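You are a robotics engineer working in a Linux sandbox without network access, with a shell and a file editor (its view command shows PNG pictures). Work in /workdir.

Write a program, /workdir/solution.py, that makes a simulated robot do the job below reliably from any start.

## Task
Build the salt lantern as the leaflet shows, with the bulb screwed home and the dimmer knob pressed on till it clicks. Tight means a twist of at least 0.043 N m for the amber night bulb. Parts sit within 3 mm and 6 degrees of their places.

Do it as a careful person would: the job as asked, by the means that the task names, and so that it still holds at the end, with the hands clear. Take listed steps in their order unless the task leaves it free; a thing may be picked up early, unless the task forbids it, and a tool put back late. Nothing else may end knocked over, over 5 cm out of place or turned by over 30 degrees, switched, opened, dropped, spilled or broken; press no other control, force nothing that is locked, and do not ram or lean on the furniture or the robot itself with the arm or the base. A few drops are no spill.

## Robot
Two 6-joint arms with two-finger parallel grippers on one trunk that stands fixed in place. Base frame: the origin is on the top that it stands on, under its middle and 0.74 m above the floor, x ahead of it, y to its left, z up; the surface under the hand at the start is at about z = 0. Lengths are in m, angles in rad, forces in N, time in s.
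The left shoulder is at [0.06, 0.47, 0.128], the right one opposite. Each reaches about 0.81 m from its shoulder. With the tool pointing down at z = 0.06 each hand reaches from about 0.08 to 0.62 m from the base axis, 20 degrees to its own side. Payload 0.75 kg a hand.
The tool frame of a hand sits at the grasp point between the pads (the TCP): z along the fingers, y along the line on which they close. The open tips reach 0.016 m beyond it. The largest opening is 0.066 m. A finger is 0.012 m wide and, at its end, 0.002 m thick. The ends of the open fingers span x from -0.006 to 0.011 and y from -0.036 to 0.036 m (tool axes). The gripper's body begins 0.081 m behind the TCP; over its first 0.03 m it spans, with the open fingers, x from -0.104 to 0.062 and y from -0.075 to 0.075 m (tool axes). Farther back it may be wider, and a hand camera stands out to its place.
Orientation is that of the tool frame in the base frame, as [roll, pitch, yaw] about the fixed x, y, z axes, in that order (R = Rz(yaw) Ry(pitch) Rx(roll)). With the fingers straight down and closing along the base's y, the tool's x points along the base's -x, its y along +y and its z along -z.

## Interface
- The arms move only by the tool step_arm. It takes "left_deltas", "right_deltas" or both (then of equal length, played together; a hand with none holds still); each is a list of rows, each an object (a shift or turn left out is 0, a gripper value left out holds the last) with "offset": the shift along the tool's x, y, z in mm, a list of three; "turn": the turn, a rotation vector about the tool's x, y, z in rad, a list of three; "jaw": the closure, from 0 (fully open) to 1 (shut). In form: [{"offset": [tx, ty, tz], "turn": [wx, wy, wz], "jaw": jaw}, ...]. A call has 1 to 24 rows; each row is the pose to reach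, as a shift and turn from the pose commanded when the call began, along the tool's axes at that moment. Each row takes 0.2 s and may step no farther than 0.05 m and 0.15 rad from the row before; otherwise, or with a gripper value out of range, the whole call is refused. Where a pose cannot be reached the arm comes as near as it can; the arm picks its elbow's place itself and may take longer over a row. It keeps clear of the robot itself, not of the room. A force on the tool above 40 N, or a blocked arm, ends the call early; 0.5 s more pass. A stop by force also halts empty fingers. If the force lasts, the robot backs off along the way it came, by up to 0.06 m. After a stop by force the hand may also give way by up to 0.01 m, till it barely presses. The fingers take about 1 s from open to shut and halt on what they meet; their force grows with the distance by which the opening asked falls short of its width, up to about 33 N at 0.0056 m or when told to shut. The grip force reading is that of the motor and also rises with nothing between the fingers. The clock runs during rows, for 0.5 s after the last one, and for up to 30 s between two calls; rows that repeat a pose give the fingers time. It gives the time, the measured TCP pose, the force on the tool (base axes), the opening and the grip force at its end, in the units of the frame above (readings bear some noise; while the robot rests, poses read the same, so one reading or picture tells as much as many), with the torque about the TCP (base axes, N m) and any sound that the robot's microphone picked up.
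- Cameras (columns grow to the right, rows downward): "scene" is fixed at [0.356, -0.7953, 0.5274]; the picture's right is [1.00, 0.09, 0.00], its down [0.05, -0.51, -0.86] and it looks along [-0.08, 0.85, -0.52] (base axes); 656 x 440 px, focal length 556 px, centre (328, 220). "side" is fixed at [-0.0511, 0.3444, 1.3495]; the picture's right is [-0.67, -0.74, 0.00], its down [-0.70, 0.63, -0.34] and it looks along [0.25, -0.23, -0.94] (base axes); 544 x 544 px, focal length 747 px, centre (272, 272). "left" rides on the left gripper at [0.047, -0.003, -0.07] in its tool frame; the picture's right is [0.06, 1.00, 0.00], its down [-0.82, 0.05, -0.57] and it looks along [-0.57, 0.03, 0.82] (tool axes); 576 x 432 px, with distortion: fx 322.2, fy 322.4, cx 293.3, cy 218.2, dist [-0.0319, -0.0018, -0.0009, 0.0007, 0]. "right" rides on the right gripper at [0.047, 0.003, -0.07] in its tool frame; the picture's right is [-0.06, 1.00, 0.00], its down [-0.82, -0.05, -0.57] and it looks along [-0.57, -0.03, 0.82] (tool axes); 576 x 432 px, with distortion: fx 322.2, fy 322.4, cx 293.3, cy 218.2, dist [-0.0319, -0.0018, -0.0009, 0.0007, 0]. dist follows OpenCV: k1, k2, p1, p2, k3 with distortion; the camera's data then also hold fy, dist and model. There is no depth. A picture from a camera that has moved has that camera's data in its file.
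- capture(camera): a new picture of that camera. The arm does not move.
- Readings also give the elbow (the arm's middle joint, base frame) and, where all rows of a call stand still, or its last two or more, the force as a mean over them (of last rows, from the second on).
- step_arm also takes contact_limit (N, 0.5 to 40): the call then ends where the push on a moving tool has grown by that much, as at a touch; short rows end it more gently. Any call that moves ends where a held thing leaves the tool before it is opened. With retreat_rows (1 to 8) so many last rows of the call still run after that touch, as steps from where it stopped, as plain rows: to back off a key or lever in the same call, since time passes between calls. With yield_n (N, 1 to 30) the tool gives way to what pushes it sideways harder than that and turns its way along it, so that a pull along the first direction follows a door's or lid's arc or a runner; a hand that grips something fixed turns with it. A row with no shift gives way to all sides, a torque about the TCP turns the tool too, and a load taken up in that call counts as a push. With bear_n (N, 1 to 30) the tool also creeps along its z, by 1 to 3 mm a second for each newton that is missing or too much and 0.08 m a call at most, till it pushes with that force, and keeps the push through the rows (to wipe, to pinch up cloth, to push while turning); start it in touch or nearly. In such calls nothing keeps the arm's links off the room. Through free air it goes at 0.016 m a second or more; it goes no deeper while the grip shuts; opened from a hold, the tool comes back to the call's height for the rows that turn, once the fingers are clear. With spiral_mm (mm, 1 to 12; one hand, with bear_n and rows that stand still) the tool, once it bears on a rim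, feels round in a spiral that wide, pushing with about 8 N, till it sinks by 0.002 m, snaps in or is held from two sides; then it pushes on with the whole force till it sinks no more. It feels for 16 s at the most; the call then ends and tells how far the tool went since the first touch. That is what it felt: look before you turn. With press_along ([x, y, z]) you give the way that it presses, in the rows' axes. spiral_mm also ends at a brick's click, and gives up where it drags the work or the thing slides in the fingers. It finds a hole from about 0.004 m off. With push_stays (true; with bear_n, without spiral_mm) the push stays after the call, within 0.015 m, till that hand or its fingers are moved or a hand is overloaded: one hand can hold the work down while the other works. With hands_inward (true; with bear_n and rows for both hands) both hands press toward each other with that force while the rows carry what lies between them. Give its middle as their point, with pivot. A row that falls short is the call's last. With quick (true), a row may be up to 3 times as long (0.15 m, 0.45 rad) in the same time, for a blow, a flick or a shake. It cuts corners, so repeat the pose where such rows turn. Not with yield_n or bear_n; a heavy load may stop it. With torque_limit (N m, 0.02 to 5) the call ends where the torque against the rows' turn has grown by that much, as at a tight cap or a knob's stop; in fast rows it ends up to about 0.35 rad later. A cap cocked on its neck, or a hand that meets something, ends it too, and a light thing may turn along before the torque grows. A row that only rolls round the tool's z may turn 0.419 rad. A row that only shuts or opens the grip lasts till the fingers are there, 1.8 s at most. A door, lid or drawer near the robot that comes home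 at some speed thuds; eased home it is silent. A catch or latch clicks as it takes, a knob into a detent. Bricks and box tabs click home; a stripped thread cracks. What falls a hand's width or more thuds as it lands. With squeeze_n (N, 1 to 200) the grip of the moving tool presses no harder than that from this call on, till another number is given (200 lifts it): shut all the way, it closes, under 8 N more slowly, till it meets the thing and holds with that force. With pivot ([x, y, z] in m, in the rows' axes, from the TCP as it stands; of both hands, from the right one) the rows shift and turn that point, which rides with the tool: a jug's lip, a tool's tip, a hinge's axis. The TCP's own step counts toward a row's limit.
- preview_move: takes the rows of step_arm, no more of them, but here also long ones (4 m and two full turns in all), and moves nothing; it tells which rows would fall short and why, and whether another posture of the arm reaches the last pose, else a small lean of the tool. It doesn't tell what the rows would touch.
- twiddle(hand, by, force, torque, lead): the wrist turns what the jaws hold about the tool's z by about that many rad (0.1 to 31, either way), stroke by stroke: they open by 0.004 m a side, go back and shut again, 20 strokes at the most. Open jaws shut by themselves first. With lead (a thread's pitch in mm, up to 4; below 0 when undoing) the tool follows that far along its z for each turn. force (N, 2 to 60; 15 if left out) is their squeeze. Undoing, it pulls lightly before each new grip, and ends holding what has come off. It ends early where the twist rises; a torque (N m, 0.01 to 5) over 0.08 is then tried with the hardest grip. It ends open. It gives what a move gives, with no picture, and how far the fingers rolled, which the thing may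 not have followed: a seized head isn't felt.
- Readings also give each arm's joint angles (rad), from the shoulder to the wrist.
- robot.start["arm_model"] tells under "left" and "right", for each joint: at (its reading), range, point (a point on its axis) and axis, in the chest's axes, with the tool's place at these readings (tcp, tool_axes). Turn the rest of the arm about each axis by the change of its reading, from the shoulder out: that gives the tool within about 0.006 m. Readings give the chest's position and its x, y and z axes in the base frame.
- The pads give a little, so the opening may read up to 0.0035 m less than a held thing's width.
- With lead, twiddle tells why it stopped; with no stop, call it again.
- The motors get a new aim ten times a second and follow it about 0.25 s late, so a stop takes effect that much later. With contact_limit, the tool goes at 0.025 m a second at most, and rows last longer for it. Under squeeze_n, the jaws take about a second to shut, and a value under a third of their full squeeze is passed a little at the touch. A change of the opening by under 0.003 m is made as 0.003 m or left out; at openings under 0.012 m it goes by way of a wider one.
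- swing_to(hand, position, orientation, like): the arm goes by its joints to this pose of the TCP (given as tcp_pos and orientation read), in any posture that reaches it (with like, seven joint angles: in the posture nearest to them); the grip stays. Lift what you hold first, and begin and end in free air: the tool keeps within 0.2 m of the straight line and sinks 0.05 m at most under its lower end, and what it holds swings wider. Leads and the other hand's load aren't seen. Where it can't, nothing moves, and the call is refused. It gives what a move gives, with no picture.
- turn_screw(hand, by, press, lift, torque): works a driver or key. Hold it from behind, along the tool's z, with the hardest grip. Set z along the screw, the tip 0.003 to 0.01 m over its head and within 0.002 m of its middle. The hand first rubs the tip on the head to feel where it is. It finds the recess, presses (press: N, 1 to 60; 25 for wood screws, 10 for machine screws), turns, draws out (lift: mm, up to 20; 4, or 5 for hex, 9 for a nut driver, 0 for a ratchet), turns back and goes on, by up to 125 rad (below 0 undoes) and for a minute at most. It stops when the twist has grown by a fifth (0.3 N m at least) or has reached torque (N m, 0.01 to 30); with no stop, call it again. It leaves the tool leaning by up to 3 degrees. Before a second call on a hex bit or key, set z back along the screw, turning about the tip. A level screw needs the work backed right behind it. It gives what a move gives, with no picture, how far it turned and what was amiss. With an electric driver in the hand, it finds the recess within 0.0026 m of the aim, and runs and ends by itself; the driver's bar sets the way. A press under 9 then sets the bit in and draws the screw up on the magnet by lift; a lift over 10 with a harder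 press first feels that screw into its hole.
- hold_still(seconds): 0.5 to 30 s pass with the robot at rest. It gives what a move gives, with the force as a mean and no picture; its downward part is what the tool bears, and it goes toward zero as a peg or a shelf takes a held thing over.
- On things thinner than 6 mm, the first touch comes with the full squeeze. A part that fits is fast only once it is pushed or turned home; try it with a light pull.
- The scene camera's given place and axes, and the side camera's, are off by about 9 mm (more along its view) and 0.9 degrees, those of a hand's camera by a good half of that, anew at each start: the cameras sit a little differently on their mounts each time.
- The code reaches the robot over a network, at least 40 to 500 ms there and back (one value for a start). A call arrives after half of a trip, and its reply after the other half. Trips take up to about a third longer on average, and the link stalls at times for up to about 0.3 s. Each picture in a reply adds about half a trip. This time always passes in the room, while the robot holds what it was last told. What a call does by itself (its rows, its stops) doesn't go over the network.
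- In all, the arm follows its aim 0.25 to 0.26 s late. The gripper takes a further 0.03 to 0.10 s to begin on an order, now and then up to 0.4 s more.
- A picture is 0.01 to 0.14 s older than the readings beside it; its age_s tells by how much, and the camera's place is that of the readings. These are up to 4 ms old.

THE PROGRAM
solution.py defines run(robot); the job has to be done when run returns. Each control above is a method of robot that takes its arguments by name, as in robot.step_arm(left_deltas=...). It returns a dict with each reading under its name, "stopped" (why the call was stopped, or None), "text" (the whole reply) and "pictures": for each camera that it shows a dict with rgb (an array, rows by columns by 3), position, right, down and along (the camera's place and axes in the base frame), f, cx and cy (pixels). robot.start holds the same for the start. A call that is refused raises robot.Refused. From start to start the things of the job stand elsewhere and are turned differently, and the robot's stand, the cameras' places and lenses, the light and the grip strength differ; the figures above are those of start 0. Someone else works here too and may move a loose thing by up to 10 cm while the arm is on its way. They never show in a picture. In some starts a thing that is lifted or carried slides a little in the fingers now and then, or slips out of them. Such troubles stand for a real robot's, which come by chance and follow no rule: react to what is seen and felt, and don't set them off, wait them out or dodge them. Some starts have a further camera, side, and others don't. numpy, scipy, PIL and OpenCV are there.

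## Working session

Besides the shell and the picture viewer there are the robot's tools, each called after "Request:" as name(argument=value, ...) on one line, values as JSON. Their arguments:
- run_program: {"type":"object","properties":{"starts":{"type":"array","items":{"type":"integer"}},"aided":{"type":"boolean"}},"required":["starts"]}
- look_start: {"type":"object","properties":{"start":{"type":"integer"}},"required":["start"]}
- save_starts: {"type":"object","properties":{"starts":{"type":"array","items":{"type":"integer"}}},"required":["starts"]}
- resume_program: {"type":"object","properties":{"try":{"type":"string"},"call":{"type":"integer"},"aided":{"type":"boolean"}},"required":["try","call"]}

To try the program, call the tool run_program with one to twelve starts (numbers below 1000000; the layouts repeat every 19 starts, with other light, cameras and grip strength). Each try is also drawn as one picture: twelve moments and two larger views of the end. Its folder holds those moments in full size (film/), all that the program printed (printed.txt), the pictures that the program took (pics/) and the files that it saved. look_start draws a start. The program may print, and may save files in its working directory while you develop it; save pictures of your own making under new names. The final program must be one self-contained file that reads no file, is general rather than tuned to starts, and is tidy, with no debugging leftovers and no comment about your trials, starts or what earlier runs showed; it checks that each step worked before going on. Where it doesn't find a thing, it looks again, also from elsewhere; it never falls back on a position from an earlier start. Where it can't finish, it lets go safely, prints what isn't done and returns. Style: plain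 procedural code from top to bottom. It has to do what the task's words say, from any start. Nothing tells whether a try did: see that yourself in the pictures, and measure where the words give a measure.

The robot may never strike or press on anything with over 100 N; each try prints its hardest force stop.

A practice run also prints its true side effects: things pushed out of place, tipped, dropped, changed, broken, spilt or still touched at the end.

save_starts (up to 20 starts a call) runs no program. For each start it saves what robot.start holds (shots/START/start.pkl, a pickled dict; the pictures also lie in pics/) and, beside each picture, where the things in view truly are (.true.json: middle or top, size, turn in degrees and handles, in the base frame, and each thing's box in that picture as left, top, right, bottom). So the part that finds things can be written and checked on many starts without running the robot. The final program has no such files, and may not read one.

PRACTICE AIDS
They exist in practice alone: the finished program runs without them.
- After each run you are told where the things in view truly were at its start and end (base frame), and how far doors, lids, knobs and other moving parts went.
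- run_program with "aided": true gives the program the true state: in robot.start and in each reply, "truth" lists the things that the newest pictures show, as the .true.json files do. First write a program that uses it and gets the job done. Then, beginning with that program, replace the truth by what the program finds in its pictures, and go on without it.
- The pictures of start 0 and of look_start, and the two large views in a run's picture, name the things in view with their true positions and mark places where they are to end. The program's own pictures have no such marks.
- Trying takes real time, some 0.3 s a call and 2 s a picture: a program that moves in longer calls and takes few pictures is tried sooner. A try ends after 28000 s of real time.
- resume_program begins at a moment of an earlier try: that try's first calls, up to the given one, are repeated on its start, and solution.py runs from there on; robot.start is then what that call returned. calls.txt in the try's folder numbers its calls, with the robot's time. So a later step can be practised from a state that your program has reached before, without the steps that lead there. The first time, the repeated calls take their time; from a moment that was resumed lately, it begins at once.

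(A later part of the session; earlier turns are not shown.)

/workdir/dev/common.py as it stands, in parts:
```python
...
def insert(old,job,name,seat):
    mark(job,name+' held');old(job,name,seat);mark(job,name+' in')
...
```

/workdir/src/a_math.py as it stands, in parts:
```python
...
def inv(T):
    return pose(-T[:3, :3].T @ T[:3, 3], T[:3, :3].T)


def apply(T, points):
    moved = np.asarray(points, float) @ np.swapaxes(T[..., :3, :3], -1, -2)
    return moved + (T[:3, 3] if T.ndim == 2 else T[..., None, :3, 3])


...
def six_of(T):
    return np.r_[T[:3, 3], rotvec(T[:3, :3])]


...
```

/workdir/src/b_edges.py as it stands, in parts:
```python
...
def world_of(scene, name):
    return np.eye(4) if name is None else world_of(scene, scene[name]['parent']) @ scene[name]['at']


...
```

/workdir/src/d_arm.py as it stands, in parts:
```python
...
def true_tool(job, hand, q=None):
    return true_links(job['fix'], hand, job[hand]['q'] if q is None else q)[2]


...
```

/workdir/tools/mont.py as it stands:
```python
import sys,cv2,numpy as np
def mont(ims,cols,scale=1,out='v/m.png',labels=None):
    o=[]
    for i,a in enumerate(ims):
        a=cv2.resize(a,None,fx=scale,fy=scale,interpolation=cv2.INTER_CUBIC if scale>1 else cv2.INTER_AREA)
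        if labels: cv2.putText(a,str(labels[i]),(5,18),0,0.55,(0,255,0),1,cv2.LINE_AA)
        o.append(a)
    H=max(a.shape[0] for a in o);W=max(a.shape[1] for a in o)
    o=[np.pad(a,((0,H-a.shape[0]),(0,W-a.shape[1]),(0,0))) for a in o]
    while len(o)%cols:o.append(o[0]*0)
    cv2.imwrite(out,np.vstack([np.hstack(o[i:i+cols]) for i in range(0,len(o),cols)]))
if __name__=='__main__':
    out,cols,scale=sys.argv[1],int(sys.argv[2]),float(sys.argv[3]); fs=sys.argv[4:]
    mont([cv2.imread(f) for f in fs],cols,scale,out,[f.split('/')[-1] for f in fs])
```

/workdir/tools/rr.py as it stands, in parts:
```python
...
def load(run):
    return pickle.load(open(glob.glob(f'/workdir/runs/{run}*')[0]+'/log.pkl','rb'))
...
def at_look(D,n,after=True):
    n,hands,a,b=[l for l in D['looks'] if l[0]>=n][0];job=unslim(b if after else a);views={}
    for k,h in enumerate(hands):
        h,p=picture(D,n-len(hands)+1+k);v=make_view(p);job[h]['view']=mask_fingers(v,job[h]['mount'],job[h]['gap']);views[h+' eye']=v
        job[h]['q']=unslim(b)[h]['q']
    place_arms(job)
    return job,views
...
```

```bash
cd /workdir && cat dev/harness.py dev/common.py dev/full.py; cat tools/brief.py tools/lg.sh
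```

```text
import pickle,time,traceback,copy,os,sys
np.set_printoptions(precision=1,suppress=True,linewidth=200)
DEV={'n':0,'calls':[],'looks':[],'marks':{},'log':[],'t0':time.time()}
SIX=np.array([1e3,1e3,1e3,1/DEG,1/DEG,1/DEG])
def log(*a):
    DEV['log'].append(f"[{DEV['n']}] "+' '.join(f'{x:.2f}' if isinstance(x,(float,np.floating)) else str(x) for x in a))
def slim(job):
    j={k:v for k,v in job.items() if k not in('robot','reply')}
    for h in HANDS: j[h]={**j[h],'view':{k:v for k,v in j[h]['view'].items() if k in('focal','centre','dist')}}
    j['scene']={n:{**f,'form':'kit' if f['form'] is SHAPES.get(kind_of(n),0) else f['form']} for n,f in j['scene'].items()}
    return pickle.dumps(j)
def unslim(b,robot=None):
    job=pickle.loads(b);job['robot']=robot
    for n,f in job['scene'].items():
        if isinstance(f['form'],str): f['form']=SHAPES[kind_of(n)]
    for h in HANDS:
        job[h]['view']['blind']=np.zeros((432,576),np.uint8);mask_fingers(job[h]['view'],job[h]['mount'],job[h]['gap'])
    return job
class Proxy:
    def __init__(s,r): s.r=r;s.start=r.start;s.Refused=r.Refused
    def __getattr__(s,name):
        def call(**kw):
            try: out=getattr(s.r,name)(**kw)
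            except s.Refused as e: log('REFUSED',name,e);raise
            DEV['n']+=1
            keep={k:v for k,v in out.items() if k!='pictures'};keep['pictures']={c:{k:v for k,v in p.items() if k!='rgb'} for c,p in out.get('pictures',{}).items()}
            for c,p in out.get('pictures',{}).items(): keep['pictures'][c]['png']=cv2.imencode('.png',np.asarray(p['rgb']),[cv2.IMWRITE_PNG_COMPRESSION,1])[1]
            DEV['calls'].append((DEV['n'],name,kw,keep))
            if out.get('truth'): DEV['truth']=out['truth']
            if name!='capture':
                extra=[l for l in out['text'].split('\n') if not l.startswith(('time:','left_','right_','chest ','left joints allow','right joints allow','stops so far')) and l.strip()]
                if extra or out['stopped']: log('SAYS',name,out['stopped'],' | '.join(extra)[:400])
            return out
        return call
def mark(job,label):
    DEV['marks'][label]=(DEV['n'],slim(job));log('MARK',label,'cpu',time.process_time(),'wall',time.time()-DEV['t0'])
def resume(robot,run,label):
    n,b=pickle.load(open(f'/workdir/runs/{run}/marks.pkl','rb'))[label];job=unslim(b,robot);DEV['n']=n
    job['reply']=robot.start
    return job
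_look=look
def look(job,*hands):
    before=slim(job);views=_look(job,*hands);DEV['looks'].append((DEV['n'],hands,before,slim(job)))
    job['located']=all(job[h]['located'] for h in hands);log('look',hands,[job[h]['located'] for h in hands],' '.join(f"{n.replace(' ','')}:{f['support']:.2f}/{f['count']}" for n,f in job['scene'].items() if f.get('count',0)>=12 and(f['support']<0.8 or n in('board','plinth') or f['parent'] in HANDS)))
    return views
_correct=correct_fix
def correct_fix(job,hand,seen,spread):
    d=six_of(inv(over_board(job['fix'],hand,job[hand]['q']))@seen)*SIX;ok=_correct(job,hand,seen,spread)
    if not ok or DEV.get('verbose'): log('fix',hand,ok,d.round(2).tolist())
    return ok
_run=globals().get('run')
def run(robot):
    try: (globals().get('experiment') or _run)(Proxy(robot))
    except SystemExit: pass
    except Exception: log(traceback.format_exc());print(traceback.format_exc()[-700:])
    finally:
        log('END cpu',time.process_time())
        open('log.txt','w').write('\n'.join(DEV['log'])+'\n');pickle.dump(DEV['marks'],open('marks.pkl','wb'))
        pickle.dump({k:DEV[k] for k in('calls','looks')},open('log.pkl','wb'))
def say_truth(word):
    log('   truth',[(t['centre'],t['yaw'],t['tilt']) for t in DEV.get('truth',[]) if word in t['name']])
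def state(job,hand):
    r=job['reply']
    return f"F {np.array(r.get(hand+'_mean force',r[hand+'_force']))} gap {job[hand]['gap']*1e3:.1f}"
def tilt_of(G): return np.degrees(np.arctan2(np.hypot(G[0,2],G[1,2]),-G[2,2]))*np.sign(G[2,0])
def slip_of(f): return six_of(pose(-PAD)@f['at']@inv(f['gripped'])@pose(PAD))*SIX
def wrapped(fn):
    old=globals()[fn.__name__]
    return lambda *a,**kw:fn(old,*a,**kw)
def spy(fn): globals()[fn.__name__]=wrapped(fn);return globals()[fn.__name__]
@spy
def look(old,job,*hands):
    v=old(job,*hands);name=load_of(job,hands[0])
    if job['located']: DEV['log'].pop()
    if name:
        f=job['scene'][name];log('   look  off',off_seat(job,name,DEV['aimed'])*SIX if 'aimed' in DEV and len(hands)>1 else '','slip',slip_of(f),f"{f['support']:.2f}/{f['count']}")
    return v
@spy
def carry(old,job,name,poses,*a,**kw):
    r=old(job,name,poses,*a,**kw);DEV['aimed']=poses[-1]
    log('   carry off',off_seat(job,name,poses[-1])*SIX,state(job,job['scene'][name]['parent']));return r
@spy
def enter(old,job,name,seat,toward,aside):
    ok=old(job,name,seat,toward,aside);log('ENTER',name,ok,depth_in(job,name,seat)*1e3);return ok
@spy
def pick_up(old,job,name,hand,hold):
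    log('PICK',name,hand,f'tilt {tilt_of(hold):.0f} z {apply(hold,PAD)[2]*1e3:.0f}');old(job,name,hand,hold)
    log('   got',six_of(job['scene'][name]['at']@hold)[:3]*1e3,state(job,hand))
@spy
def eye_up(old,job,name,*hands):
    a=world_of(job['scene'],name)
    try: old(job,name,*hands)
    finally:
        f=job['scene'][name];d=six_of(inv(a)@world_of(job['scene'],name))*SIX
        if name!='plinth' or f['support']<.72: log('   eye',name,d,f"{f['support']:.2f}/{f['count']}")
@spy
def insert(old,job,name,seat):
    mark(job,name+' held');old(job,name,seat);mark(job,name+' in')
@spy
def bear_down(old,job,hand,*a):
    r=old(job,hand,*a);log('   press',state(job,hand));return r
@spy
def do_step(old,job,step):
    DEV['steps']=DEV.get('steps',0)+1;mark(job,f"step {DEV['steps']}");before=set(job['built'].values())
    if step==DEV.get('stop'): raise SystemExit
    try: old(job,step)
    except Setback as e: log('SETBACK',step,e);raise
    for (kind,k),n in job['built'].items():
        if n not in before: f=job['scene'][n];log('BUILT',n,k,min((six_of(inv(s)@f['at'])*SIX for s in seats_of(kind,k)[0]),key=lambda d:abs(d[5])),f"{f['support']:.2f}/{f['count']}")
def go_on(job,limit=4):
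    n=0
    while whats_left(job) and n<limit:
        try: do_step(job,whats_left(job)[0]);n=0
        except Setback as e: print('Setback:',e);n+=1
@spy
def set_aside(old,job,name):
    log('ASIDE',name)
    try: old(job,name)
    except Setback as e: log('SETBACK aside',e);raise
@spy
def tighten_bulb(old,job):
    try: old(job)
    finally: log('   bulb',np.array(off_home(job,'bulb',seats_of('bulb')[0][0]))*(1e3,1e3,1/DEG));say_truth('bulb')
@spy
def note_part(old,job,name,f):
    old(job,name,f);log('FOUND',name,world_of(job['scene'],name)[:3,3]*1e3,f"{f['support']:.2f}/{f['count']}")
import sys,glob,re
for d in sorted(glob.glob(f'/workdir/runs/{sys.argv[1]}*')):
    L=open(d+'/log.txt').read().split('\n');out=[];cur=''
    for l in L:
        m=re.match(r'\[(\d+)\] +(.*)',l)
        if not m: 
            if 'Error' in l: out.append(l)
            continue
        n,t=m.groups();w=t.split()
        if w[0]=='PICK': cur+=f' <{n}:{w[1][:4]}{w[2] if w[2].isdigit() else ""}{[x for x in w if x in("left","right")][0][0]}'
        elif w[0]=='ENTER': cur+='+' if 'True' in t else '-'
        elif w[0]=='BUILT': cur+='>'
        elif w[0] in('SETBACK','ASIDE','REFUSED'): cur+=f'\n   [{n}] {t[:90]}\n  '
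        elif w[0]=='SAYS' and w[1]!='twiddle' and 'None stops so far' not in t: cur+=f' ({n} {t[14:70].replace("None ","")})'
        elif w[0]=='END': cur+=f' END {n} cpu {w[-1]}'
    print(d.split('/')[-1],cur,*out)
#!/bin/bash
# lg.sh RUN from to
awk -v a=$2 -v b=$3 '{n=substr($1,2)+0; if(n>=a&&n<=b&&$0!~/None stops so far/&&$2!="MARK")print}' /workdir/runs/$1*/log.txt | sed -E 's/ +/ /g' | cut -c1-${4:-150}
```

```bash
cd /workdir && bash tools/lg.sh 021_start11 0 80 | head -50; ls runs/021_start11; bash tools/lg.sh 021_start12 117 132; cat dev/full.py; ls dev tools; ls shots
```

```text
[19] FOUND dome [ 166.2 -357.3 4.3] 0.98/55
[19] FOUND bulb [122.5 122. 6.9] 0.96/68
[19] FOUND knob [ 413.4 -379.1 6. ] 0.98/64
[21] FOUND reflector [ 43.3 -219.4 -0.1] 0.93/123
[36] PICK knob right tilt 0 z 12
[40] look ('right',) [False] board:1.00/18
[40] eye knob [ 0.1 1.4 0.2 1.2 -0.8 0. ] 0.96/73
[42] look ('right',) [False] board:1.00/18
[42] eye knob [ 0.2 0.2 0.3 0.6 -0.4 -0. ] 0.97/74
[45] got [-0.5 0. 0.4] F [ 1.4 -0.1 5.6] gap 24.4
[48] DROP knob [ 387.8 -386.2 108.6]
[55] HUNT knob True 2s [ 403.5 -382. 13.1]
[55] truth [([0.4, -0.383, 0.014], -52.0, 0)]
[55] PICK reflector right tilt 10 z 11
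[59] look ('right',) [False] 
[59] eye reflector [ 1.2 0. 0.1 0.1 -0.1 -0. ] 0.97/125
[61] look ('right',) [False] 
[61] eye reflector [ 0.1 0. 0.1 -0.1 -0.2 0. ] 0.98/126
[64] got [-0.3 0. 0.6] F [ 0.5 -0.4 2.6] gap 50.7
[67] SAYS step_arm None heard: thud
[67] DROP reflector [ 77.7 -182. 138.7]
[70] look ('right',) [False] board:1.00/30
[74] HUNT reflector True 2s [ 51.6 -244.1 11.1]
[74] truth [([0.048, -0.243, 0.006], 49.0, 180)]
[77] SETBACK bulb no grip
[77] PICK dome right tilt 40 z 19
calls.txt
film
film.png
hunts.pkl
log.pkl
log.txt
marks.pkl
pics
printed.txt
solution.py
[117] HUNT dome True 1s [ 248.9 -300.6 19.9]
[117] truth [([0.251, -0.298, 0.027], -102.0, 0)]
[117] PICK post 1 right tilt -20 z 72
[122] eye post 1 [-0.1 -0. 0. 0. 0. -0.6] 0.96/104
[124] eye post 1 [ 0.2 -0.3 0. 0.1 -0.1 -0.3] 0.96/141
[126] eye post 1 [ 0.1 -0.2 -0. 0. -0. -0.1] 0.96/138
[127] SAYS step_arm stopped in row 21 (right hand): the force on the tool passed its limit at 40 N (the readings are from after the stop); the command
[129] SETBACK post 1 the fingers did not get hold of the post
dev:
common.py
d1.py
e1.py
e2.py
e3.py
e4.py
e5.py
e6.py
e7.py
full.py
harness.py

tools:
b2.py
base.py
brief.py
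build.py
bundle.py
cal.py
cal2.py
ctl.py
data.py
dbg.py
ed.py
fing.py
g1.py
g2.py
geo.py
kin0.py
kp.py
kp2.py
lg.sh
lib.py
lint.py
mont.py
rep.py
rr.py
starts.py
stiff.py
t_board.py
t_dbg.py
t_held.py
t_plan.py
t_relay.py
t_tile.py
table.py
trace.py
0
1
10
11
12
13
14
15
16
17
18
2
3
4
5
6
7
8
9
```

```bash
cd /workdir && cat tools/table.py; python3 - <<'E'
import json,glob
for s in range(19):
    fs=glob.glob(f'shots/{s}/pics/*scene*.true.json')+glob.glob(f'shots/{s}/*scene*.true.json')
    things={}
    for f in glob.glob(f'shots/{s}/**/*.true.json',recursive=True):
        d=json.load(open(f))
        d=d['things'] if isinstance(d,dict) and 'things' in d else d
        for t in d:
            things[t['name']]=t
    out=[]
    for n,t in things.items():
        if any(w in n for w in('bulb','knob','reflector','dome','plinth')) and 'stand' not in n:
            c=t.get('centre') or t.get('top')
            out.append(f"{n[-9:]}:{c[0]:.2f},{c[1]:.2f}"+(f"/{t.get('yaw')}" if 'plinth' in n or 'bulb' in n else ''))
    print(s,' '.join(sorted(out)))
E
grep -A0 "\[127\]" runs/021_start12/log.txt
```

```text
import pickle,json,glob,numpy as np,cv2
def truth(i):
    T={}
    for f in glob.glob(f'shots/{i}/pics/*.true.json'):
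        for t in json.load(open(f))['things']:
            T[(t['name'],tuple(t['centre']))]=t
    return list(T.values())
if __name__=='__main__':
  for i in range(19):
    T=truth(i); g=lambda n:[t for t in T if n in t['name']][0]
    print(i,*[f"{n}:{g(n)['centre'][0]:.3f},{g(n)['centre'][1]:.3f},{g(n)['centre'][2]:.3f} y{g(n)['yaw']:.0f} t{g(n)['tilt']}|" for n in ['board','leaflet','plinth','bulb','knob','refl','dome']])
0 ight bulb:0.38,-0.27/68.0 mmer knob:0.46,-0.32 reflector:0.20,-0.25 rn plinth:0.33,0.03/-90.0 salt dome:0.24,-0.35
1 ight bulb:0.43,-0.28/44.0 mmer knob:0.49,-0.25 reflector:0.22,-0.16 rn plinth:0.30,0.04/12.0 salt dome:0.24,-0.30
2 ight bulb:0.48,-0.25/-106.0 mmer knob:0.39,-0.28 reflector:0.22,-0.24 rn plinth:0.34,-0.01/100.0 salt dome:0.26,-0.32
3 ight bulb:0.38,-0.31/155.0 mmer knob:0.20,-0.02 reflector:0.24,-0.13 rn plinth:0.33,0.11/-100.0 salt dome:0.24,-0.25
4 ight bulb:0.12,-0.19/11.0 mmer knob:0.41,-0.28 reflector:0.08,-0.21 rn plinth:0.26,0.01/-174.0 salt dome:0.18,-0.36
5 ight bulb:0.31,-0.30/-86.0 mmer knob:0.34,-0.36 reflector:0.13,-0.24 rn plinth:0.32,-0.01/96.0 salt dome:0.19,-0.36
6 ight bulb:0.42,-0.35/-142.0 mmer knob:0.37,-0.34 reflector:0.22,-0.16 rn plinth:0.33,0.05/-91.0 salt dome:0.20,-0.26
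7 ight bulb:0.36,-0.29/-175.0 mmer knob:0.18,-0.06 reflector:0.17,-0.14 rn plinth:0.26,0.13/90.0 salt dome:0.21,-0.28
8 ight bulb:0.31,-0.30/-28.0 mmer knob:0.35,-0.38 reflector:0.11,-0.25 rn plinth:0.33,-0.05/-112.0 salt dome:0.22,-0.40
9 ight bulb:0.18,-0.17/-162.0 mmer knob:0.26,-0.30 reflector:0.17,-0.27 rn plinth:0.26,0.01/178.0 salt dome:0.20,-0.36
10 ight bulb:0.10,-0.13/47.0 mmer knob:0.39,-0.27 reflector:0.20,-0.25 rn plinth:0.29,0.00/-90.0 salt dome:0.21,-0.37
11 ight bulb:0.14,0.09/-155.0 mmer knob:0.41,-0.38 reflector:0.04,-0.22 rn plinth:0.29,0.00/-90.0 salt dome:0.16,-0.35
12 ight bulb:0.57,-0.21/-156.0 mmer knob:0.47,-0.19 reflector:0.18,-0.25 rn plinth:0.33,0.05/-90.0 salt dome:0.28,-0.27
13 ight bulb:0.23,-0.29/52.0 mmer knob:0.44,-0.25 reflector:0.11,-0.10 rn plinth:0.33,0.08/96.0 salt dome:0.22,-0.18
14 ight bulb:0.30,-0.35/36.0 mmer knob:0.39,-0.33 reflector:0.23,-0.19 rn plinth:0.33,0.06/-89.0 salt dome:0.22,-0.30
15 ight bulb:0.29,-0.31/95.0 mmer knob:0.21,-0.41 reflector:0.18,-0.20 rn plinth:0.27,-0.00/10.0 salt dome:0.24,-0.32
16 ight bulb:0.43,-0.29/149.0 mmer knob:0.26,-0.33 reflector:0.14,-0.29 rn plinth:0.26,-0.04/-96.0 salt dome:0.18,-0.38
17 ight bulb:0.20,-0.17/-87.0 mmer knob:0.45,-0.38 reflector:0.21,-0.29 rn plinth:0.34,-0.05/-90.0 salt dome:0.26,-0.42
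18 ight bulb:0.35,-0.22/-90.0 mmer knob:0.32,-0.17 reflector:0.20,-0.13 rn plinth:0.25,0.12/95.0 salt dome:0.20,-0.22
[127] SAYS step_arm stopped in row 21 (right hand): the force on the tool passed its limit at 40 N (the readings are from after the stop); the commanded pose is now the measured one stopped in row 21 (right hand): the force on the tool passed its limit at 40 N (the readings are from after the stop); the commanded pose is now the measured one
```

View /workdir/runs/021_start11/film.png

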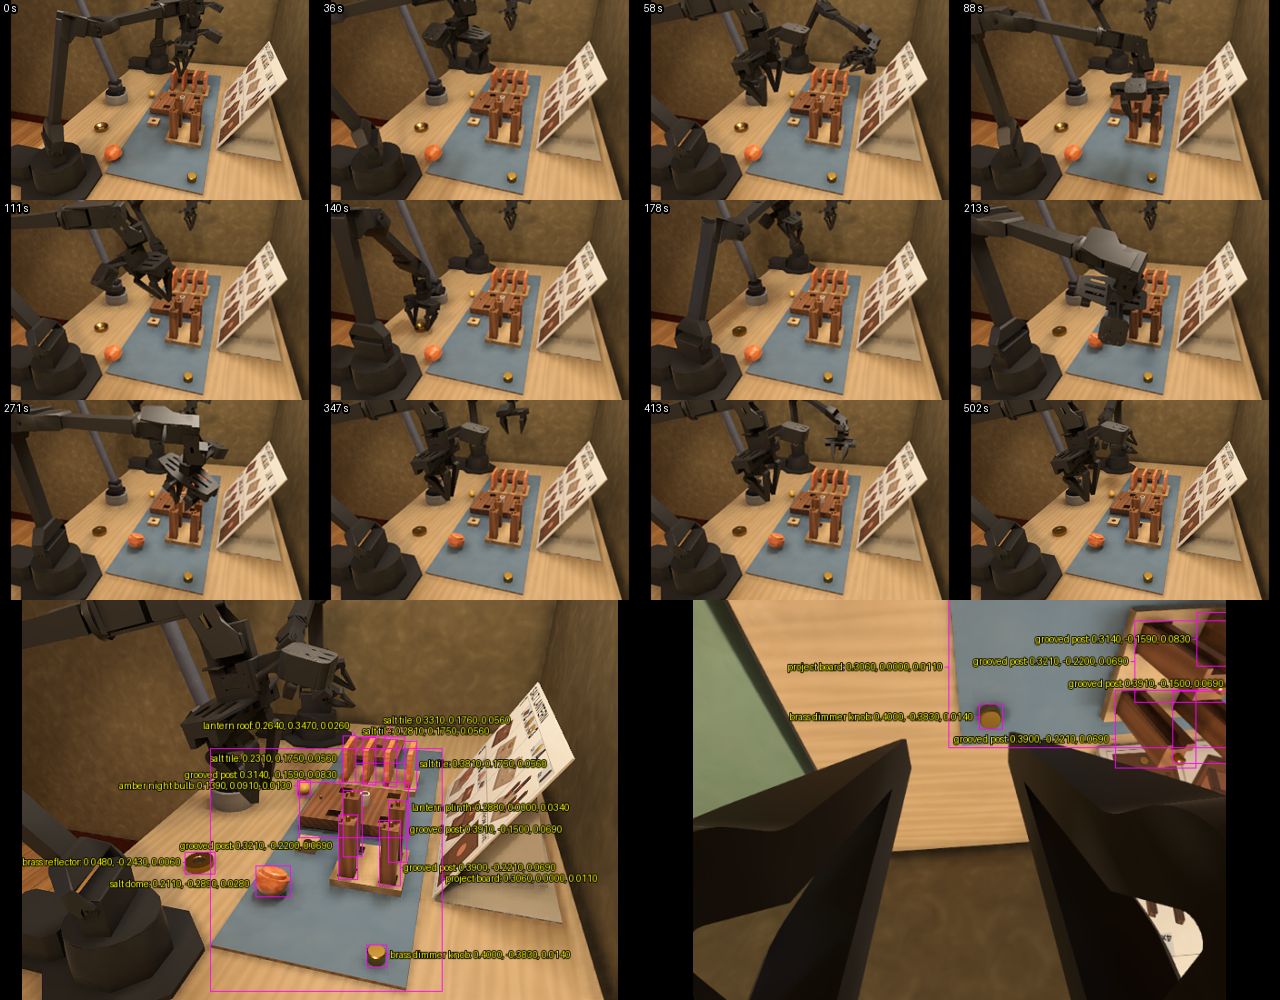

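```bash
cd /workdir && cat tools/lib.py tools/rr.py tools/t_relay.py; python3 tools/rr.py 021_start12 122 124 126 -c 3 -s 1 >/dev/null; cat runs/021_start12/calls.txt | sed -n 118,132p | cut -c1-200
```

```text
import glob,types,sys
def load(files=None):
    M=types.ModuleType('M')
    for f in files or sorted(glob.glob('/workdir/src/[a-z]_*.py')):
        exec(compile(open(f).read(),f,'exec'),M.__dict__)
    return M
"""offline access to a harness run"""
import sys;sys.path.insert(0,'/workdir/tools')
import lib,glob,pickle,cv2,numpy as np
from mont import mont
import dbg
M=lib.load(sorted(glob.glob('/workdir/src/[a-z]_*.py'))+['/workdir/dev/harness.py']);globals().update({k:v for k,v in M.__dict__.items() if k[0]!='_'})
def load(run):
    return pickle.load(open(glob.glob(f'/workdir/runs/{run}*')[0]+'/log.pkl','rb'))
def picture(D,n):
    c=[c for c in D['calls'] if c[0]==n][0];(h,p),=c[3]['pictures'].items()
    return h,{**p,'rgb':cv2.imdecode(p['png'],1)}
def at_look(D,n,after=True):
    n,hands,a,b=[l for l in D['looks'] if l[0]>=n][0];job=unslim(b if after else a);views={}
    for k,h in enumerate(hands):
        h,p=picture(D,n-len(hands)+1+k);v=make_view(p);job[h]['view']=mask_fingers(v,job[h]['mount'],job[h]['gap']);views[h+' eye']=v
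        job[h]['q']=unslim(b)[h]['q']
    place_arms(job)
    return job,views
def show(run,ns,cols=2,scale=1.3,crop=None,dots=True,out='v/a.png'):
    D=load(run);ims=[];lab=[]
    for n in ns or [l[0] for l in D['looks']]:
        job,views=at_look(D,n)
        for e,v in views.items():
            a=dbg.draw(M,job['scene'] if dots else {e:frame(np.eye(4))},e,v,scale)
            if crop: a=a[int(crop[1]*scale):int(crop[3]*scale),int(crop[0]*scale):int(crop[2]*scale)]
            ims.append(a);lab.append(f'{n} {e}')
    mont(ims,cols,1,out,lab)
if __name__=='__main__':
    import argparse;p=argparse.ArgumentParser();p.add_argument('run');p.add_argument('ns',type=int,nargs='*');p.add_argument('-c',type=int,default=2);p.add_argument('-s',type=float,default=1.2);p.add_argument('-x',type=int,nargs=4);p.add_argument('-n',action='store_true');a=p.parse_args()
    show(a.run,a.ns,a.c,a.s,a.x,not a.n)
from t_plan import *
for i in range(19):
    job=true_job(i);sc=job['scene'];P=world_of(sc,'plinth');t=time.time()
    for n in('knob','reflector'): put(job,n,seats_of(n)[0][0],0,'plinth')
    seats,entry=seats_of('bulb');c,h,G=plan_relay(job,'bulb',P@seats,entry+.012)
    if h is None: print(i,'none');continue
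    out=f'{i} {c:.1f} {h} {tilt(G):.0f} {time.time()-t:.1f}s'
    for k in range(3):
        c2,T,g=plan_passing(job,'bulb',h,G,P@seats,entry+.012)
        if T is None: out+=' FAIL';break
        out+=f" | {c2:.1f} {(T[:3,3]*1e3).round()} room {room_between('bulb',G,g)*1e3:.1f} t{np.degrees(np.arccos(-g[2,2])):.0f}"
        h,G=OTHER[h],g
        if -g[2,2]>.99 and c2<7: break
    print(out)
118 292.8 s step_arm
119 298.3 s step_arm
120 304.0 s step_arm
121 306.1 s step_arm
122 306.3 s capture
123 308.2 s step_arm
124 308.4 s capture
125 309.9 s step_arm
126 310.1 s capture
127 315.1 s step_arm
128 316.2 s step_arm
129 320.1 s step_arm
130 321.0 s swing_to
131 326.5 s step_arm
132 332.0 s step_arm
```

View /workdir/v/a.png

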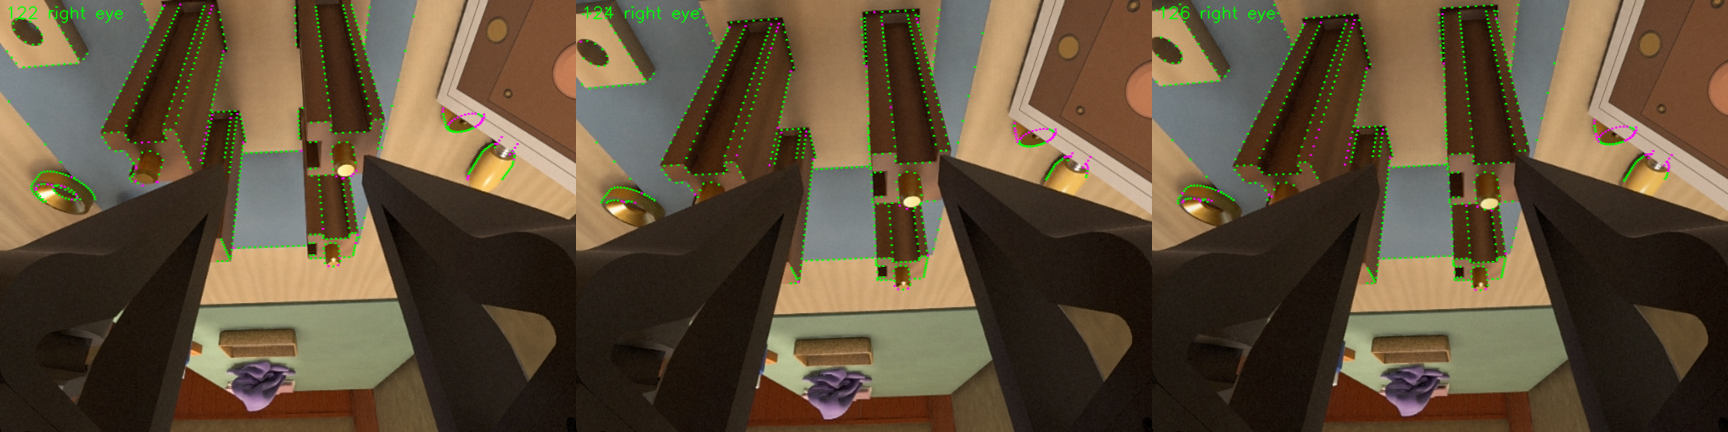

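```bash
cd /workdir && cat > /tmp/a.py <<'E'
import sys;sys.path.insert(0,'/workdir/tools')
from rr import *
np.set_printoptions(precision=3,suppress=True,linewidth=200)
D=load('021_start12')
for n in (122,124,126):
    job,views=at_look(D,n)
    a=job['right'];print(n,'q',a['q'],'aim',a['aim'],'lag',(a['q']-a['aim'])*1e3,a['lost'])
    print('  tool in post',six_of(inv(world_of(job['scene'],'post 1'))@true_tool(job,'right'))[:3]*1e3, 'post in tool',apply(inv(true_tool(job,'right'))@world_of(job['scene'],'post 1'),(0,0,.072))*1e3)
    print(a['lags']*1e3)
for c in D['calls']:
    if 118<=c[0]<=129 and c[1]=='step_arm':
        print(c[0],len(c[2].get('right_deltas',[])),c[3]['right_joint angles'],c[3]['right_force'],c[3]['right_tcp_pos'],np.array(c[2]['right_deltas'][-1]['offset']),np.array(c[2]['right_deltas'][-1]['turn']))
        print('    ',[l for l in c[3]['text'].split('\n') if 'allow' in l or 'short' in l][:2])
E
python3 /tmp/a.py
```

```text
122 q [ 0.904  1.005  0.213 -0.258  2.169  2.3  ] aim [ 0.904  1.006  0.18  -0.263  2.182  2.3  ] lag [  0.486  -1.179  32.998   4.353 -13.066   0.291] False
  tool in post [-17.648   9.775 148.583] post in tool [17.021 17.714 75.289]
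[[ 2.855 18.619 24.228  3.695  2.296  2.954]
 [-3.646  1.096  0.489 -3.235 -8.75   0.684]]
124 q [ 0.901  1.023  0.208 -0.25   2.141  2.313] aim [ 0.898  1.031  0.17  -0.251  2.157  2.31 ] lag [  2.851  -7.496  37.149   1.148 -15.923   3.685] False
  tool in post [-13.38   13.711 138.417] post in tool [ 9.082 12.934 67.294]
[[ 2.853 18.619 31.335  3.695 -7.725  2.954]
 [-3.646 -3.63   0.489 -0.825 -8.75   2.334]]
126 q [ 0.9    1.032  0.196 -0.254  2.153  2.312] aim [ 0.897  1.034  0.165 -0.257  2.166  2.314] lag [  2.65   -1.764  31.237   2.8   -12.437  -2.578] False
  tool in post [-13.682  12.322 136.738] post in tool [10.471 13.629 65.074]
[[  2.853  18.619  31.281   3.203  -7.725   2.954]
 [ -3.646  -2.604   0.489  -0.825 -10.778  -0.367]]
118 2 [1.005, -0.887, 0.0, 2.288, -0.131, 1.457, 0.047] [0.3, 1.4, 0.9] [0.1657, -0.3518, 0.224] [0. 0. 0.] [0. 0. 0.]
     ["right joints allow a turn about the tool's z of: [2.967, -2.967]"]
119 24 [0.958, -0.037, 0.0, 1.351, -0.192, 1.785, 1.056] [-1.4, -1.7, -2.8] [0.2898, -0.2079, 0.3096] [-207.771  -24.373  -26.933] [0.193 0.175 1.071]
     ["right joints allow a turn about the tool's z of: [1.92, -4.014]"]
120 24 [0.915, 0.883, 0.0, 0.349, -0.251, 2.115, 2.164] [1.2, 0.8, 0.6] [0.405, -0.0923, 0.1814] [-71.729 133.264 138.868] [ 0.283 -0.062  1.187]
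     ["right joints allow a turn about the tool's z of: [0.873, -5.236]"]
121 7 [0.904, 1.007, 0.0, 0.208, -0.258, 2.171, 2.299] [0.3, -0.2, 1.5] [0.4124, -0.0904, 0.1537] [ 9.989  7.511 25.511] [ 0.024 -0.024  0.151]
     ["right joints allow a turn about the tool's z of: [0.698, -5.236]"]
123 5 [0.901, 1.028, 0.0, 0.199, -0.251, 2.145, 2.311] [-0.1, -0.1, 0.2] [0.4171, -0.0861, 0.1438] [ 7.289  5.342 10.395] [-0.001  0.012  0.005]
     ["right joints allow a turn about the tool's z of: [0.698, -5.236]"]
125 3 [0.901, 1.016, 0.0, 0.23, -0.25, 2.135, 2.316] [-0.2, -1.0, 0.7] [0.417, -0.0876, 0.1424] [-1.64  -0.032  0.463] [ 0.002 -0.008  0.009]
     ["right joints allow a turn about the tool's z of: [0.698, -5.236]"]
127 21 [0.86, 0.855, 0.0, 0.569, -0.264, 1.845, 2.384] [2.1, 1.1, 5.2] [0.4473, -0.0964, 0.1323] [ 9.773 11.803 53.121] [ 0.008 -0.002  0.002]
     ["right joints allow a turn about the tool's z of: [0.524, -5.411]"]
128 2 [0.86, 0.855, 0.0, 0.567, -0.264, 1.845, 2.384] [0.9, 0.7, 2.1] [0.4474, -0.0963, 0.1325] [0. 0. 0.] [0. 0. 0.]
     ["right joints allow a turn about the tool's z of: [0.524, -5.411]"]
129 16 [0.899, 0.906, 0.0, 0.258, -0.291, 2.091, 2.34] [1.3, 2.5, -1.1] [0.4248, -0.0921, 0.1929] [-17.827 -14.828 -73.003] [-0.025  0.025  0.004]
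     ["right joints allow a turn about the tool's z of: [0.698, -5.411]"]
```

```bash
cd /workdir && cat tools/t_plan.py tools/ed.py; cd tools && time python3 t_relay.py 2>&1 | tail -22
```

```text
import sys;sys.path.insert(0,'/workdir/tools')
from rr import *
import types
from table import truth
def true_job(i):
    s=pickle.load(open(f'shots/{i}/start.pkl','rb'));job=new_job(types.SimpleNamespace(start=s));del job['scene']['unknown']
    T={t['name'].split()[-1]:t for t in truth(i)};b=T['board'];B=flat(*b['centre'][:2],0,b['yaw']*DEG+np.pi/2);stock_board(job,B)
    t=T['plinth'];put(job,'plinth',inv(B)@flat(*t['centre'][:2],.036,t['yaw']*DEG)@shift(0,.018,0),0)
    t=T['leaflet'];put(job,'leaflet',inv(B)@flat(*t['centre'][:2],0,t['yaw']*DEG+np.pi/2)@shift(-.0965),0);job['scene']['leaflet']['margin']=.005
    for n in LOOSE:
        t=T[n];put(job,n,inv(B)@(flat(*t['centre'][:2],t['centre'][2]-.013,t['yaw']*DEG+np.pi*(i%2))@LYING if n=='bulb' else shift(*t['centre'][:2],max(0,t['foot_top_z'][0])+.004*(t['tilt']>0))),0)
    place_arms(job);return job
def tilt(G): return np.degrees(np.arctan2(G[2,0],-G[2,2]))
if __name__=='__main__':
  for i in range(19):
    job=true_job(i);sc=job['scene'];P=world_of(sc,'plinth');out=f'{i:2d}';t=time.time()
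    for kind in('knob','reflector','bulb','post','tile','roof','dome'):
        todo=list(range(4)) if kind in('post','tile') else [0]
        while todo:
            names=[n for n in sc if kind_of(n)==kind and sc[n]['parent']=='board']
            opts=[min([plan_grip(job,n,P@seats_of(kind,k)[0],seats_of(kind,k)[1]+.012)+(n,k) for n in names],key=lambda o:o[0]) for k in todo]
            c,h,G,n,k=max(opts,key=lambda o:o[0]);todo.remove(k)
            out+=f" {kind[:3]}:{c:.1f}{h[0] if h else '-'}{tilt(G) if h else 0:.0f}";put(job,n,seats_of(kind,k)[0][0],0,'plinth')
    print(out,f'{time.time()-t:.1f}s',flush=True)
def sub(path,a,b):
    s=open(path).read();assert s.count(a)==1,(path,a[:60],s.count(a));open(path,'w').write(s.replace(a,b))
def func(path,name,new):
    """replace top-level def (or remove if new is empty)"""
    import re
    s=open(path).read();m=re.search(r'^def '+name+r'\(.*?(?=^\S|\Z)',s,re.S|re.M) if False else None
    lines=s.split('\n');i=[k for k,l in enumerate(lines) if l.startswith(f'def {name}(')];assert len(i)==1,(path,name,i);i=i[0];j=i+1
    while j<len(lines) and(lines[j]=='' or lines[j][0]==' '): j+=1
    out=lines[:i]+(new.strip('\n').split('\n')+['',''] if new.strip() else [])+lines[j:]
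    open(path,'w').write('\n'.join(out).rstrip('\n')+'\n')
Traceback (most recent call last):
  File "/workdir/tools/t_relay.py", line 3, in <module>
    job=true_job(i);sc=job['scene'];P=world_of(sc,'plinth');t=time.time()
  File "/workdir/tools/t_plan.py", line 6, in true_job
    s=pickle.load(open(f'shots/{i}/start.pkl','rb'));job=new_job(types.SimpleNamespace(start=s));del job['scene']['unknown']
                  ~~~~^^^^^^^^^^^^^^^^^^^^^^^^^^^^^
FileNotFoundError: [Errno 2] No such file or directory: 'shots/0/start.pkl'
real	0m0.413s
user	0m0.414s
sys	0m0.053s
```

```bash
cd /workdir && (time python3 tools/t_relay.py 2>&1 | tail -22) & (cd /workdir; time python3 tools/t_plan.py > /tmp/plan0.txt 2>&1); wait; cat /tmp/plan0.txt
```

```text
0 1.8 right -105 0.5s | 1.8 [ 204. -110.  128.] room 6.9 t0
1 1.8 right 90 0.2s | 1.8 [220. -13. 129.] room 6.3 t0
2 3.8 right 90 7.5s | 2.3 [219. -17. 130.] room 6.0 t0
3 2.0 right -90 0.2s | 2.0 [214.  86. 133.] room 6.1 t0
4 2.0 right -90 0.3s | 2.0 [214.  86. 133.] room 6.1 t0
5 1.9 right 90 0.5s | 1.9 [269.  89. 129.] room 6.3 t0
6 2.0 right -90 0.2s | 2.0 [214.  86. 133.] room 6.1 t0
7 2.0 right -90 0.2s | 2.0 [ 213. -114.  133.] room 6.1 t0
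8 14.8 right 120 6.2s | 13.9 [ 184. -108.  147.] room 1.9 t105 | 3.5 [268.   8. 138.] room 5.1 t0
9 2.0 right -90 0.4s | 2.0 [214.  86. 133.] room 6.1 t0
10 2.0 right -90 0.3s | 2.0 [214.  86. 133.] room 6.1 t0
11 2.1 left -105 1.5s | 2.0 [215. -80. 137.] room 6.9 t0
12 4.5 right 75 5.6s | 3.0 [219. -18. 129.] room 5.5 t0
13 1.8 right 105 0.4s | 1.8 [ 196. -116.  132.] room 8.1 t0
14 2.0 right -90 1.0s | 2.0 [214.  86. 133.] room 6.1 t0
15 3.6 right -90 0.9s | 1.9 [283.  83. 134.] room 6.1 t0
16 7.7 right -105 2.4s | 6.1 [285. -24. 139.] room 7.3 t0
17 10.8 left 60 13.4s | 8.3 [231. -92. 139.] room 9.2 t120 FAIL
18 2.0 right -90 0.3s | 2.0 [ 213. -114.  133.] room 6.1 t0
 0 kno:0.0r0 ref:0.2r10 bul:inf-0 pos:1.1r30 pos:0.4r20 pos:0.1r10 pos:0.0r0 til:2.9l-30 til:1.0l-20 til:0.0l0 til:0.0l0 roo:0.0l0 dom:0.6r20 2.2s
 1 kno:0.0r0 ref:0.3r10 bul:inf-0 pos:1.0l30 pos:0.4r20 pos:0.2r10 pos:0.0r0 til:0.9l-10 til:0.3l0 til:0.3l0 til:0.0l0 roo:0.0l0 dom:0.6r-20 2.6s
 2 kno:0.2r-10 ref:0.1r0 bul:inf-0 pos:0.5r20 pos:0.1r0 pos:0.0r0 pos:0.0r0 til:4.4r40 til:0.4l-20 til:0.4l-10 til:0.0l0 roo:0.0l0 dom:0.2r10 2.7s
 3 kno:0.0l0 ref:0.8l20 bul:inf-0 pos:0.4r20 pos:0.8l20 pos:2.1l30 pos:0.2r-10 til:0.3l0 til:0.3l0 til:0.3l0 til:0.0l0 roo:0.0l0 dom:1.7r-30 3.0s
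 4 kno:0.2r-10 ref:0.3r0 bul:inf-0 pos:0.1r10 pos:0.0r0 pos:0.0r0 pos:0.0r0 til:2.1r-30 til:0.5l-10 til:0.4l-10 til:0.0l0 roo:0.0l0 dom:1.6r30 2.4s
 5 kno:0.2r-10 ref:0.4r10 bul:inf-0 pos:0.4r20 pos:0.0r0 pos:0.0r0 pos:0.0r0 til:2.9r-40 til:0.4l-20 til:0.4l-10 til:0.0l0 roo:0.0l0 dom:1.2r20 2.4s
 6 kno:0.1r0 ref:0.4r10 bul:inf-0 pos:1.0l-30 pos:0.5r20 pos:0.4r-20 pos:0.0r0 til:1.5l20 til:0.8l-10 til:0.3l0 til:0.0l0 roo:0.0l0 dom:0.8r20 2.1s
 7 kno:0.0l0 ref:0.8l20 bul:inf-0 pos:0.1l10 pos:0.5l20 pos:0.4r-20 pos:0.1r-10 til:0.3l0 til:0.0l0 til:0.3l0 til:0.0l0 roo:0.0l0 dom:1.4r-30 2.6s
 8 kno:0.0r0 ref:0.6r10 bul:inf-0 pos:0.1r-10 pos:0.1r-10 pos:0.0r0 pos:0.0r0 til:2.4r-20 til:inf-0 til:1.0l-20 til:0.4l-20 roo:1.0l20 dom:1.2r20 2.4s
 9 kno:0.2r10 ref:1.4r20 bul:inf-0 pos:0.1r10 pos:0.1r0 pos:0.0r0 pos:0.0r0 til:3.6r-40 til:0.3l10 til:0.3l0 til:0.0l0 roo:0.0l0 dom:1.2r20 2.5s
10 kno:0.8r-20 ref:0.3r0 bul:inf-0 pos:0.4r20 pos:0.1r10 pos:0.0r0 pos:0.0r0 til:3.9l-40 til:0.4l-20 til:0.3l0 til:0.0l0 roo:0.0l0 dom:1.1r20 3.6s
11 kno:0.0r0 ref:0.3r10 bul:inf-0 pos:0.4r20 pos:0.1r10 pos:0.0r0 pos:0.0r0 til:3.6r-30 til:0.9l-20 til:0.3l0 til:0.0l0 roo:0.0l0 dom:1.9r30 2.5s
12 kno:4.0r-20 ref:0.3r10 bul:inf-0 pos:1.0l-30 pos:0.4r20 pos:0.3r10 pos:0.0r0 til:1.6l-30 til:0.3l10 til:0.3l0 til:0.0l0 roo:0.0l0 dom:0.7r-20 3.4s
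13 kno:1.4r-30 ref:0.3l10 bul:inf-0 pos:0.1l10 pos:0.4l20 pos:0.4r-20 pos:0.0r0 til:0.4l-10 til:0.0l0 til:0.3l0 til:0.0l0 roo:0.0l0 dom:1.0r20 3.2s
14 kno:0.1r0 ref:0.6r10 bul:inf-0 pos:1.0l-30 pos:0.5r20 pos:0.4r-20 pos:0.0r0 til:1.4l20 til:0.5l-10 til:0.3l0 til:0.0l0 roo:0.0l0 dom:0.8r-20 2.4s
15 kno:1.6r30 ref:0.1r0 bul:inf-0 pos:0.4r20 pos:0.1r10 pos:0.0r0 pos:0.0r0 til:4.5l-40 til:0.1l-10 til:0.3l0 til:0.0l0 roo:0.0l0 dom:0.2r10 2.2s
16 kno:1.2r10 ref:1.2r20 bul:inf-0 pos:0.1r-10 pos:0.0r0 pos:0.0r0 pos:0.0r0 til:1.5r-20 til:1.6l-30 til:0.4l-10 til:0.1l0 roo:0.2l10 dom:1.8r30 2.6s
17 kno:0.0r0 ref:1.4r0 bul:inf-0 pos:0.4r20 pos:0.0r0 pos:0.0r0 pos:0.0r0 til:2.3r-20 til:2.7r-30 til:1.2l20 til:0.5l-20 roo:1.0l20 dom:0.7r20 2.8s
18 kno:1.4r-30 ref:0.8r20 bul:inf-0 pos:0.1l10 pos:0.5l20 pos:0.4r-20 pos:0.1r10 til:0.3l0 til:0.0l0 til:0.3l0 til:0.0l0 roo:0.0l0 dom:1.4r-30 2.1s
real	0m49.284s
user	0m48.511s
sys	0m0.449s

real	0m50.670s
user	0m39.567s
sys	0m0.077s
```

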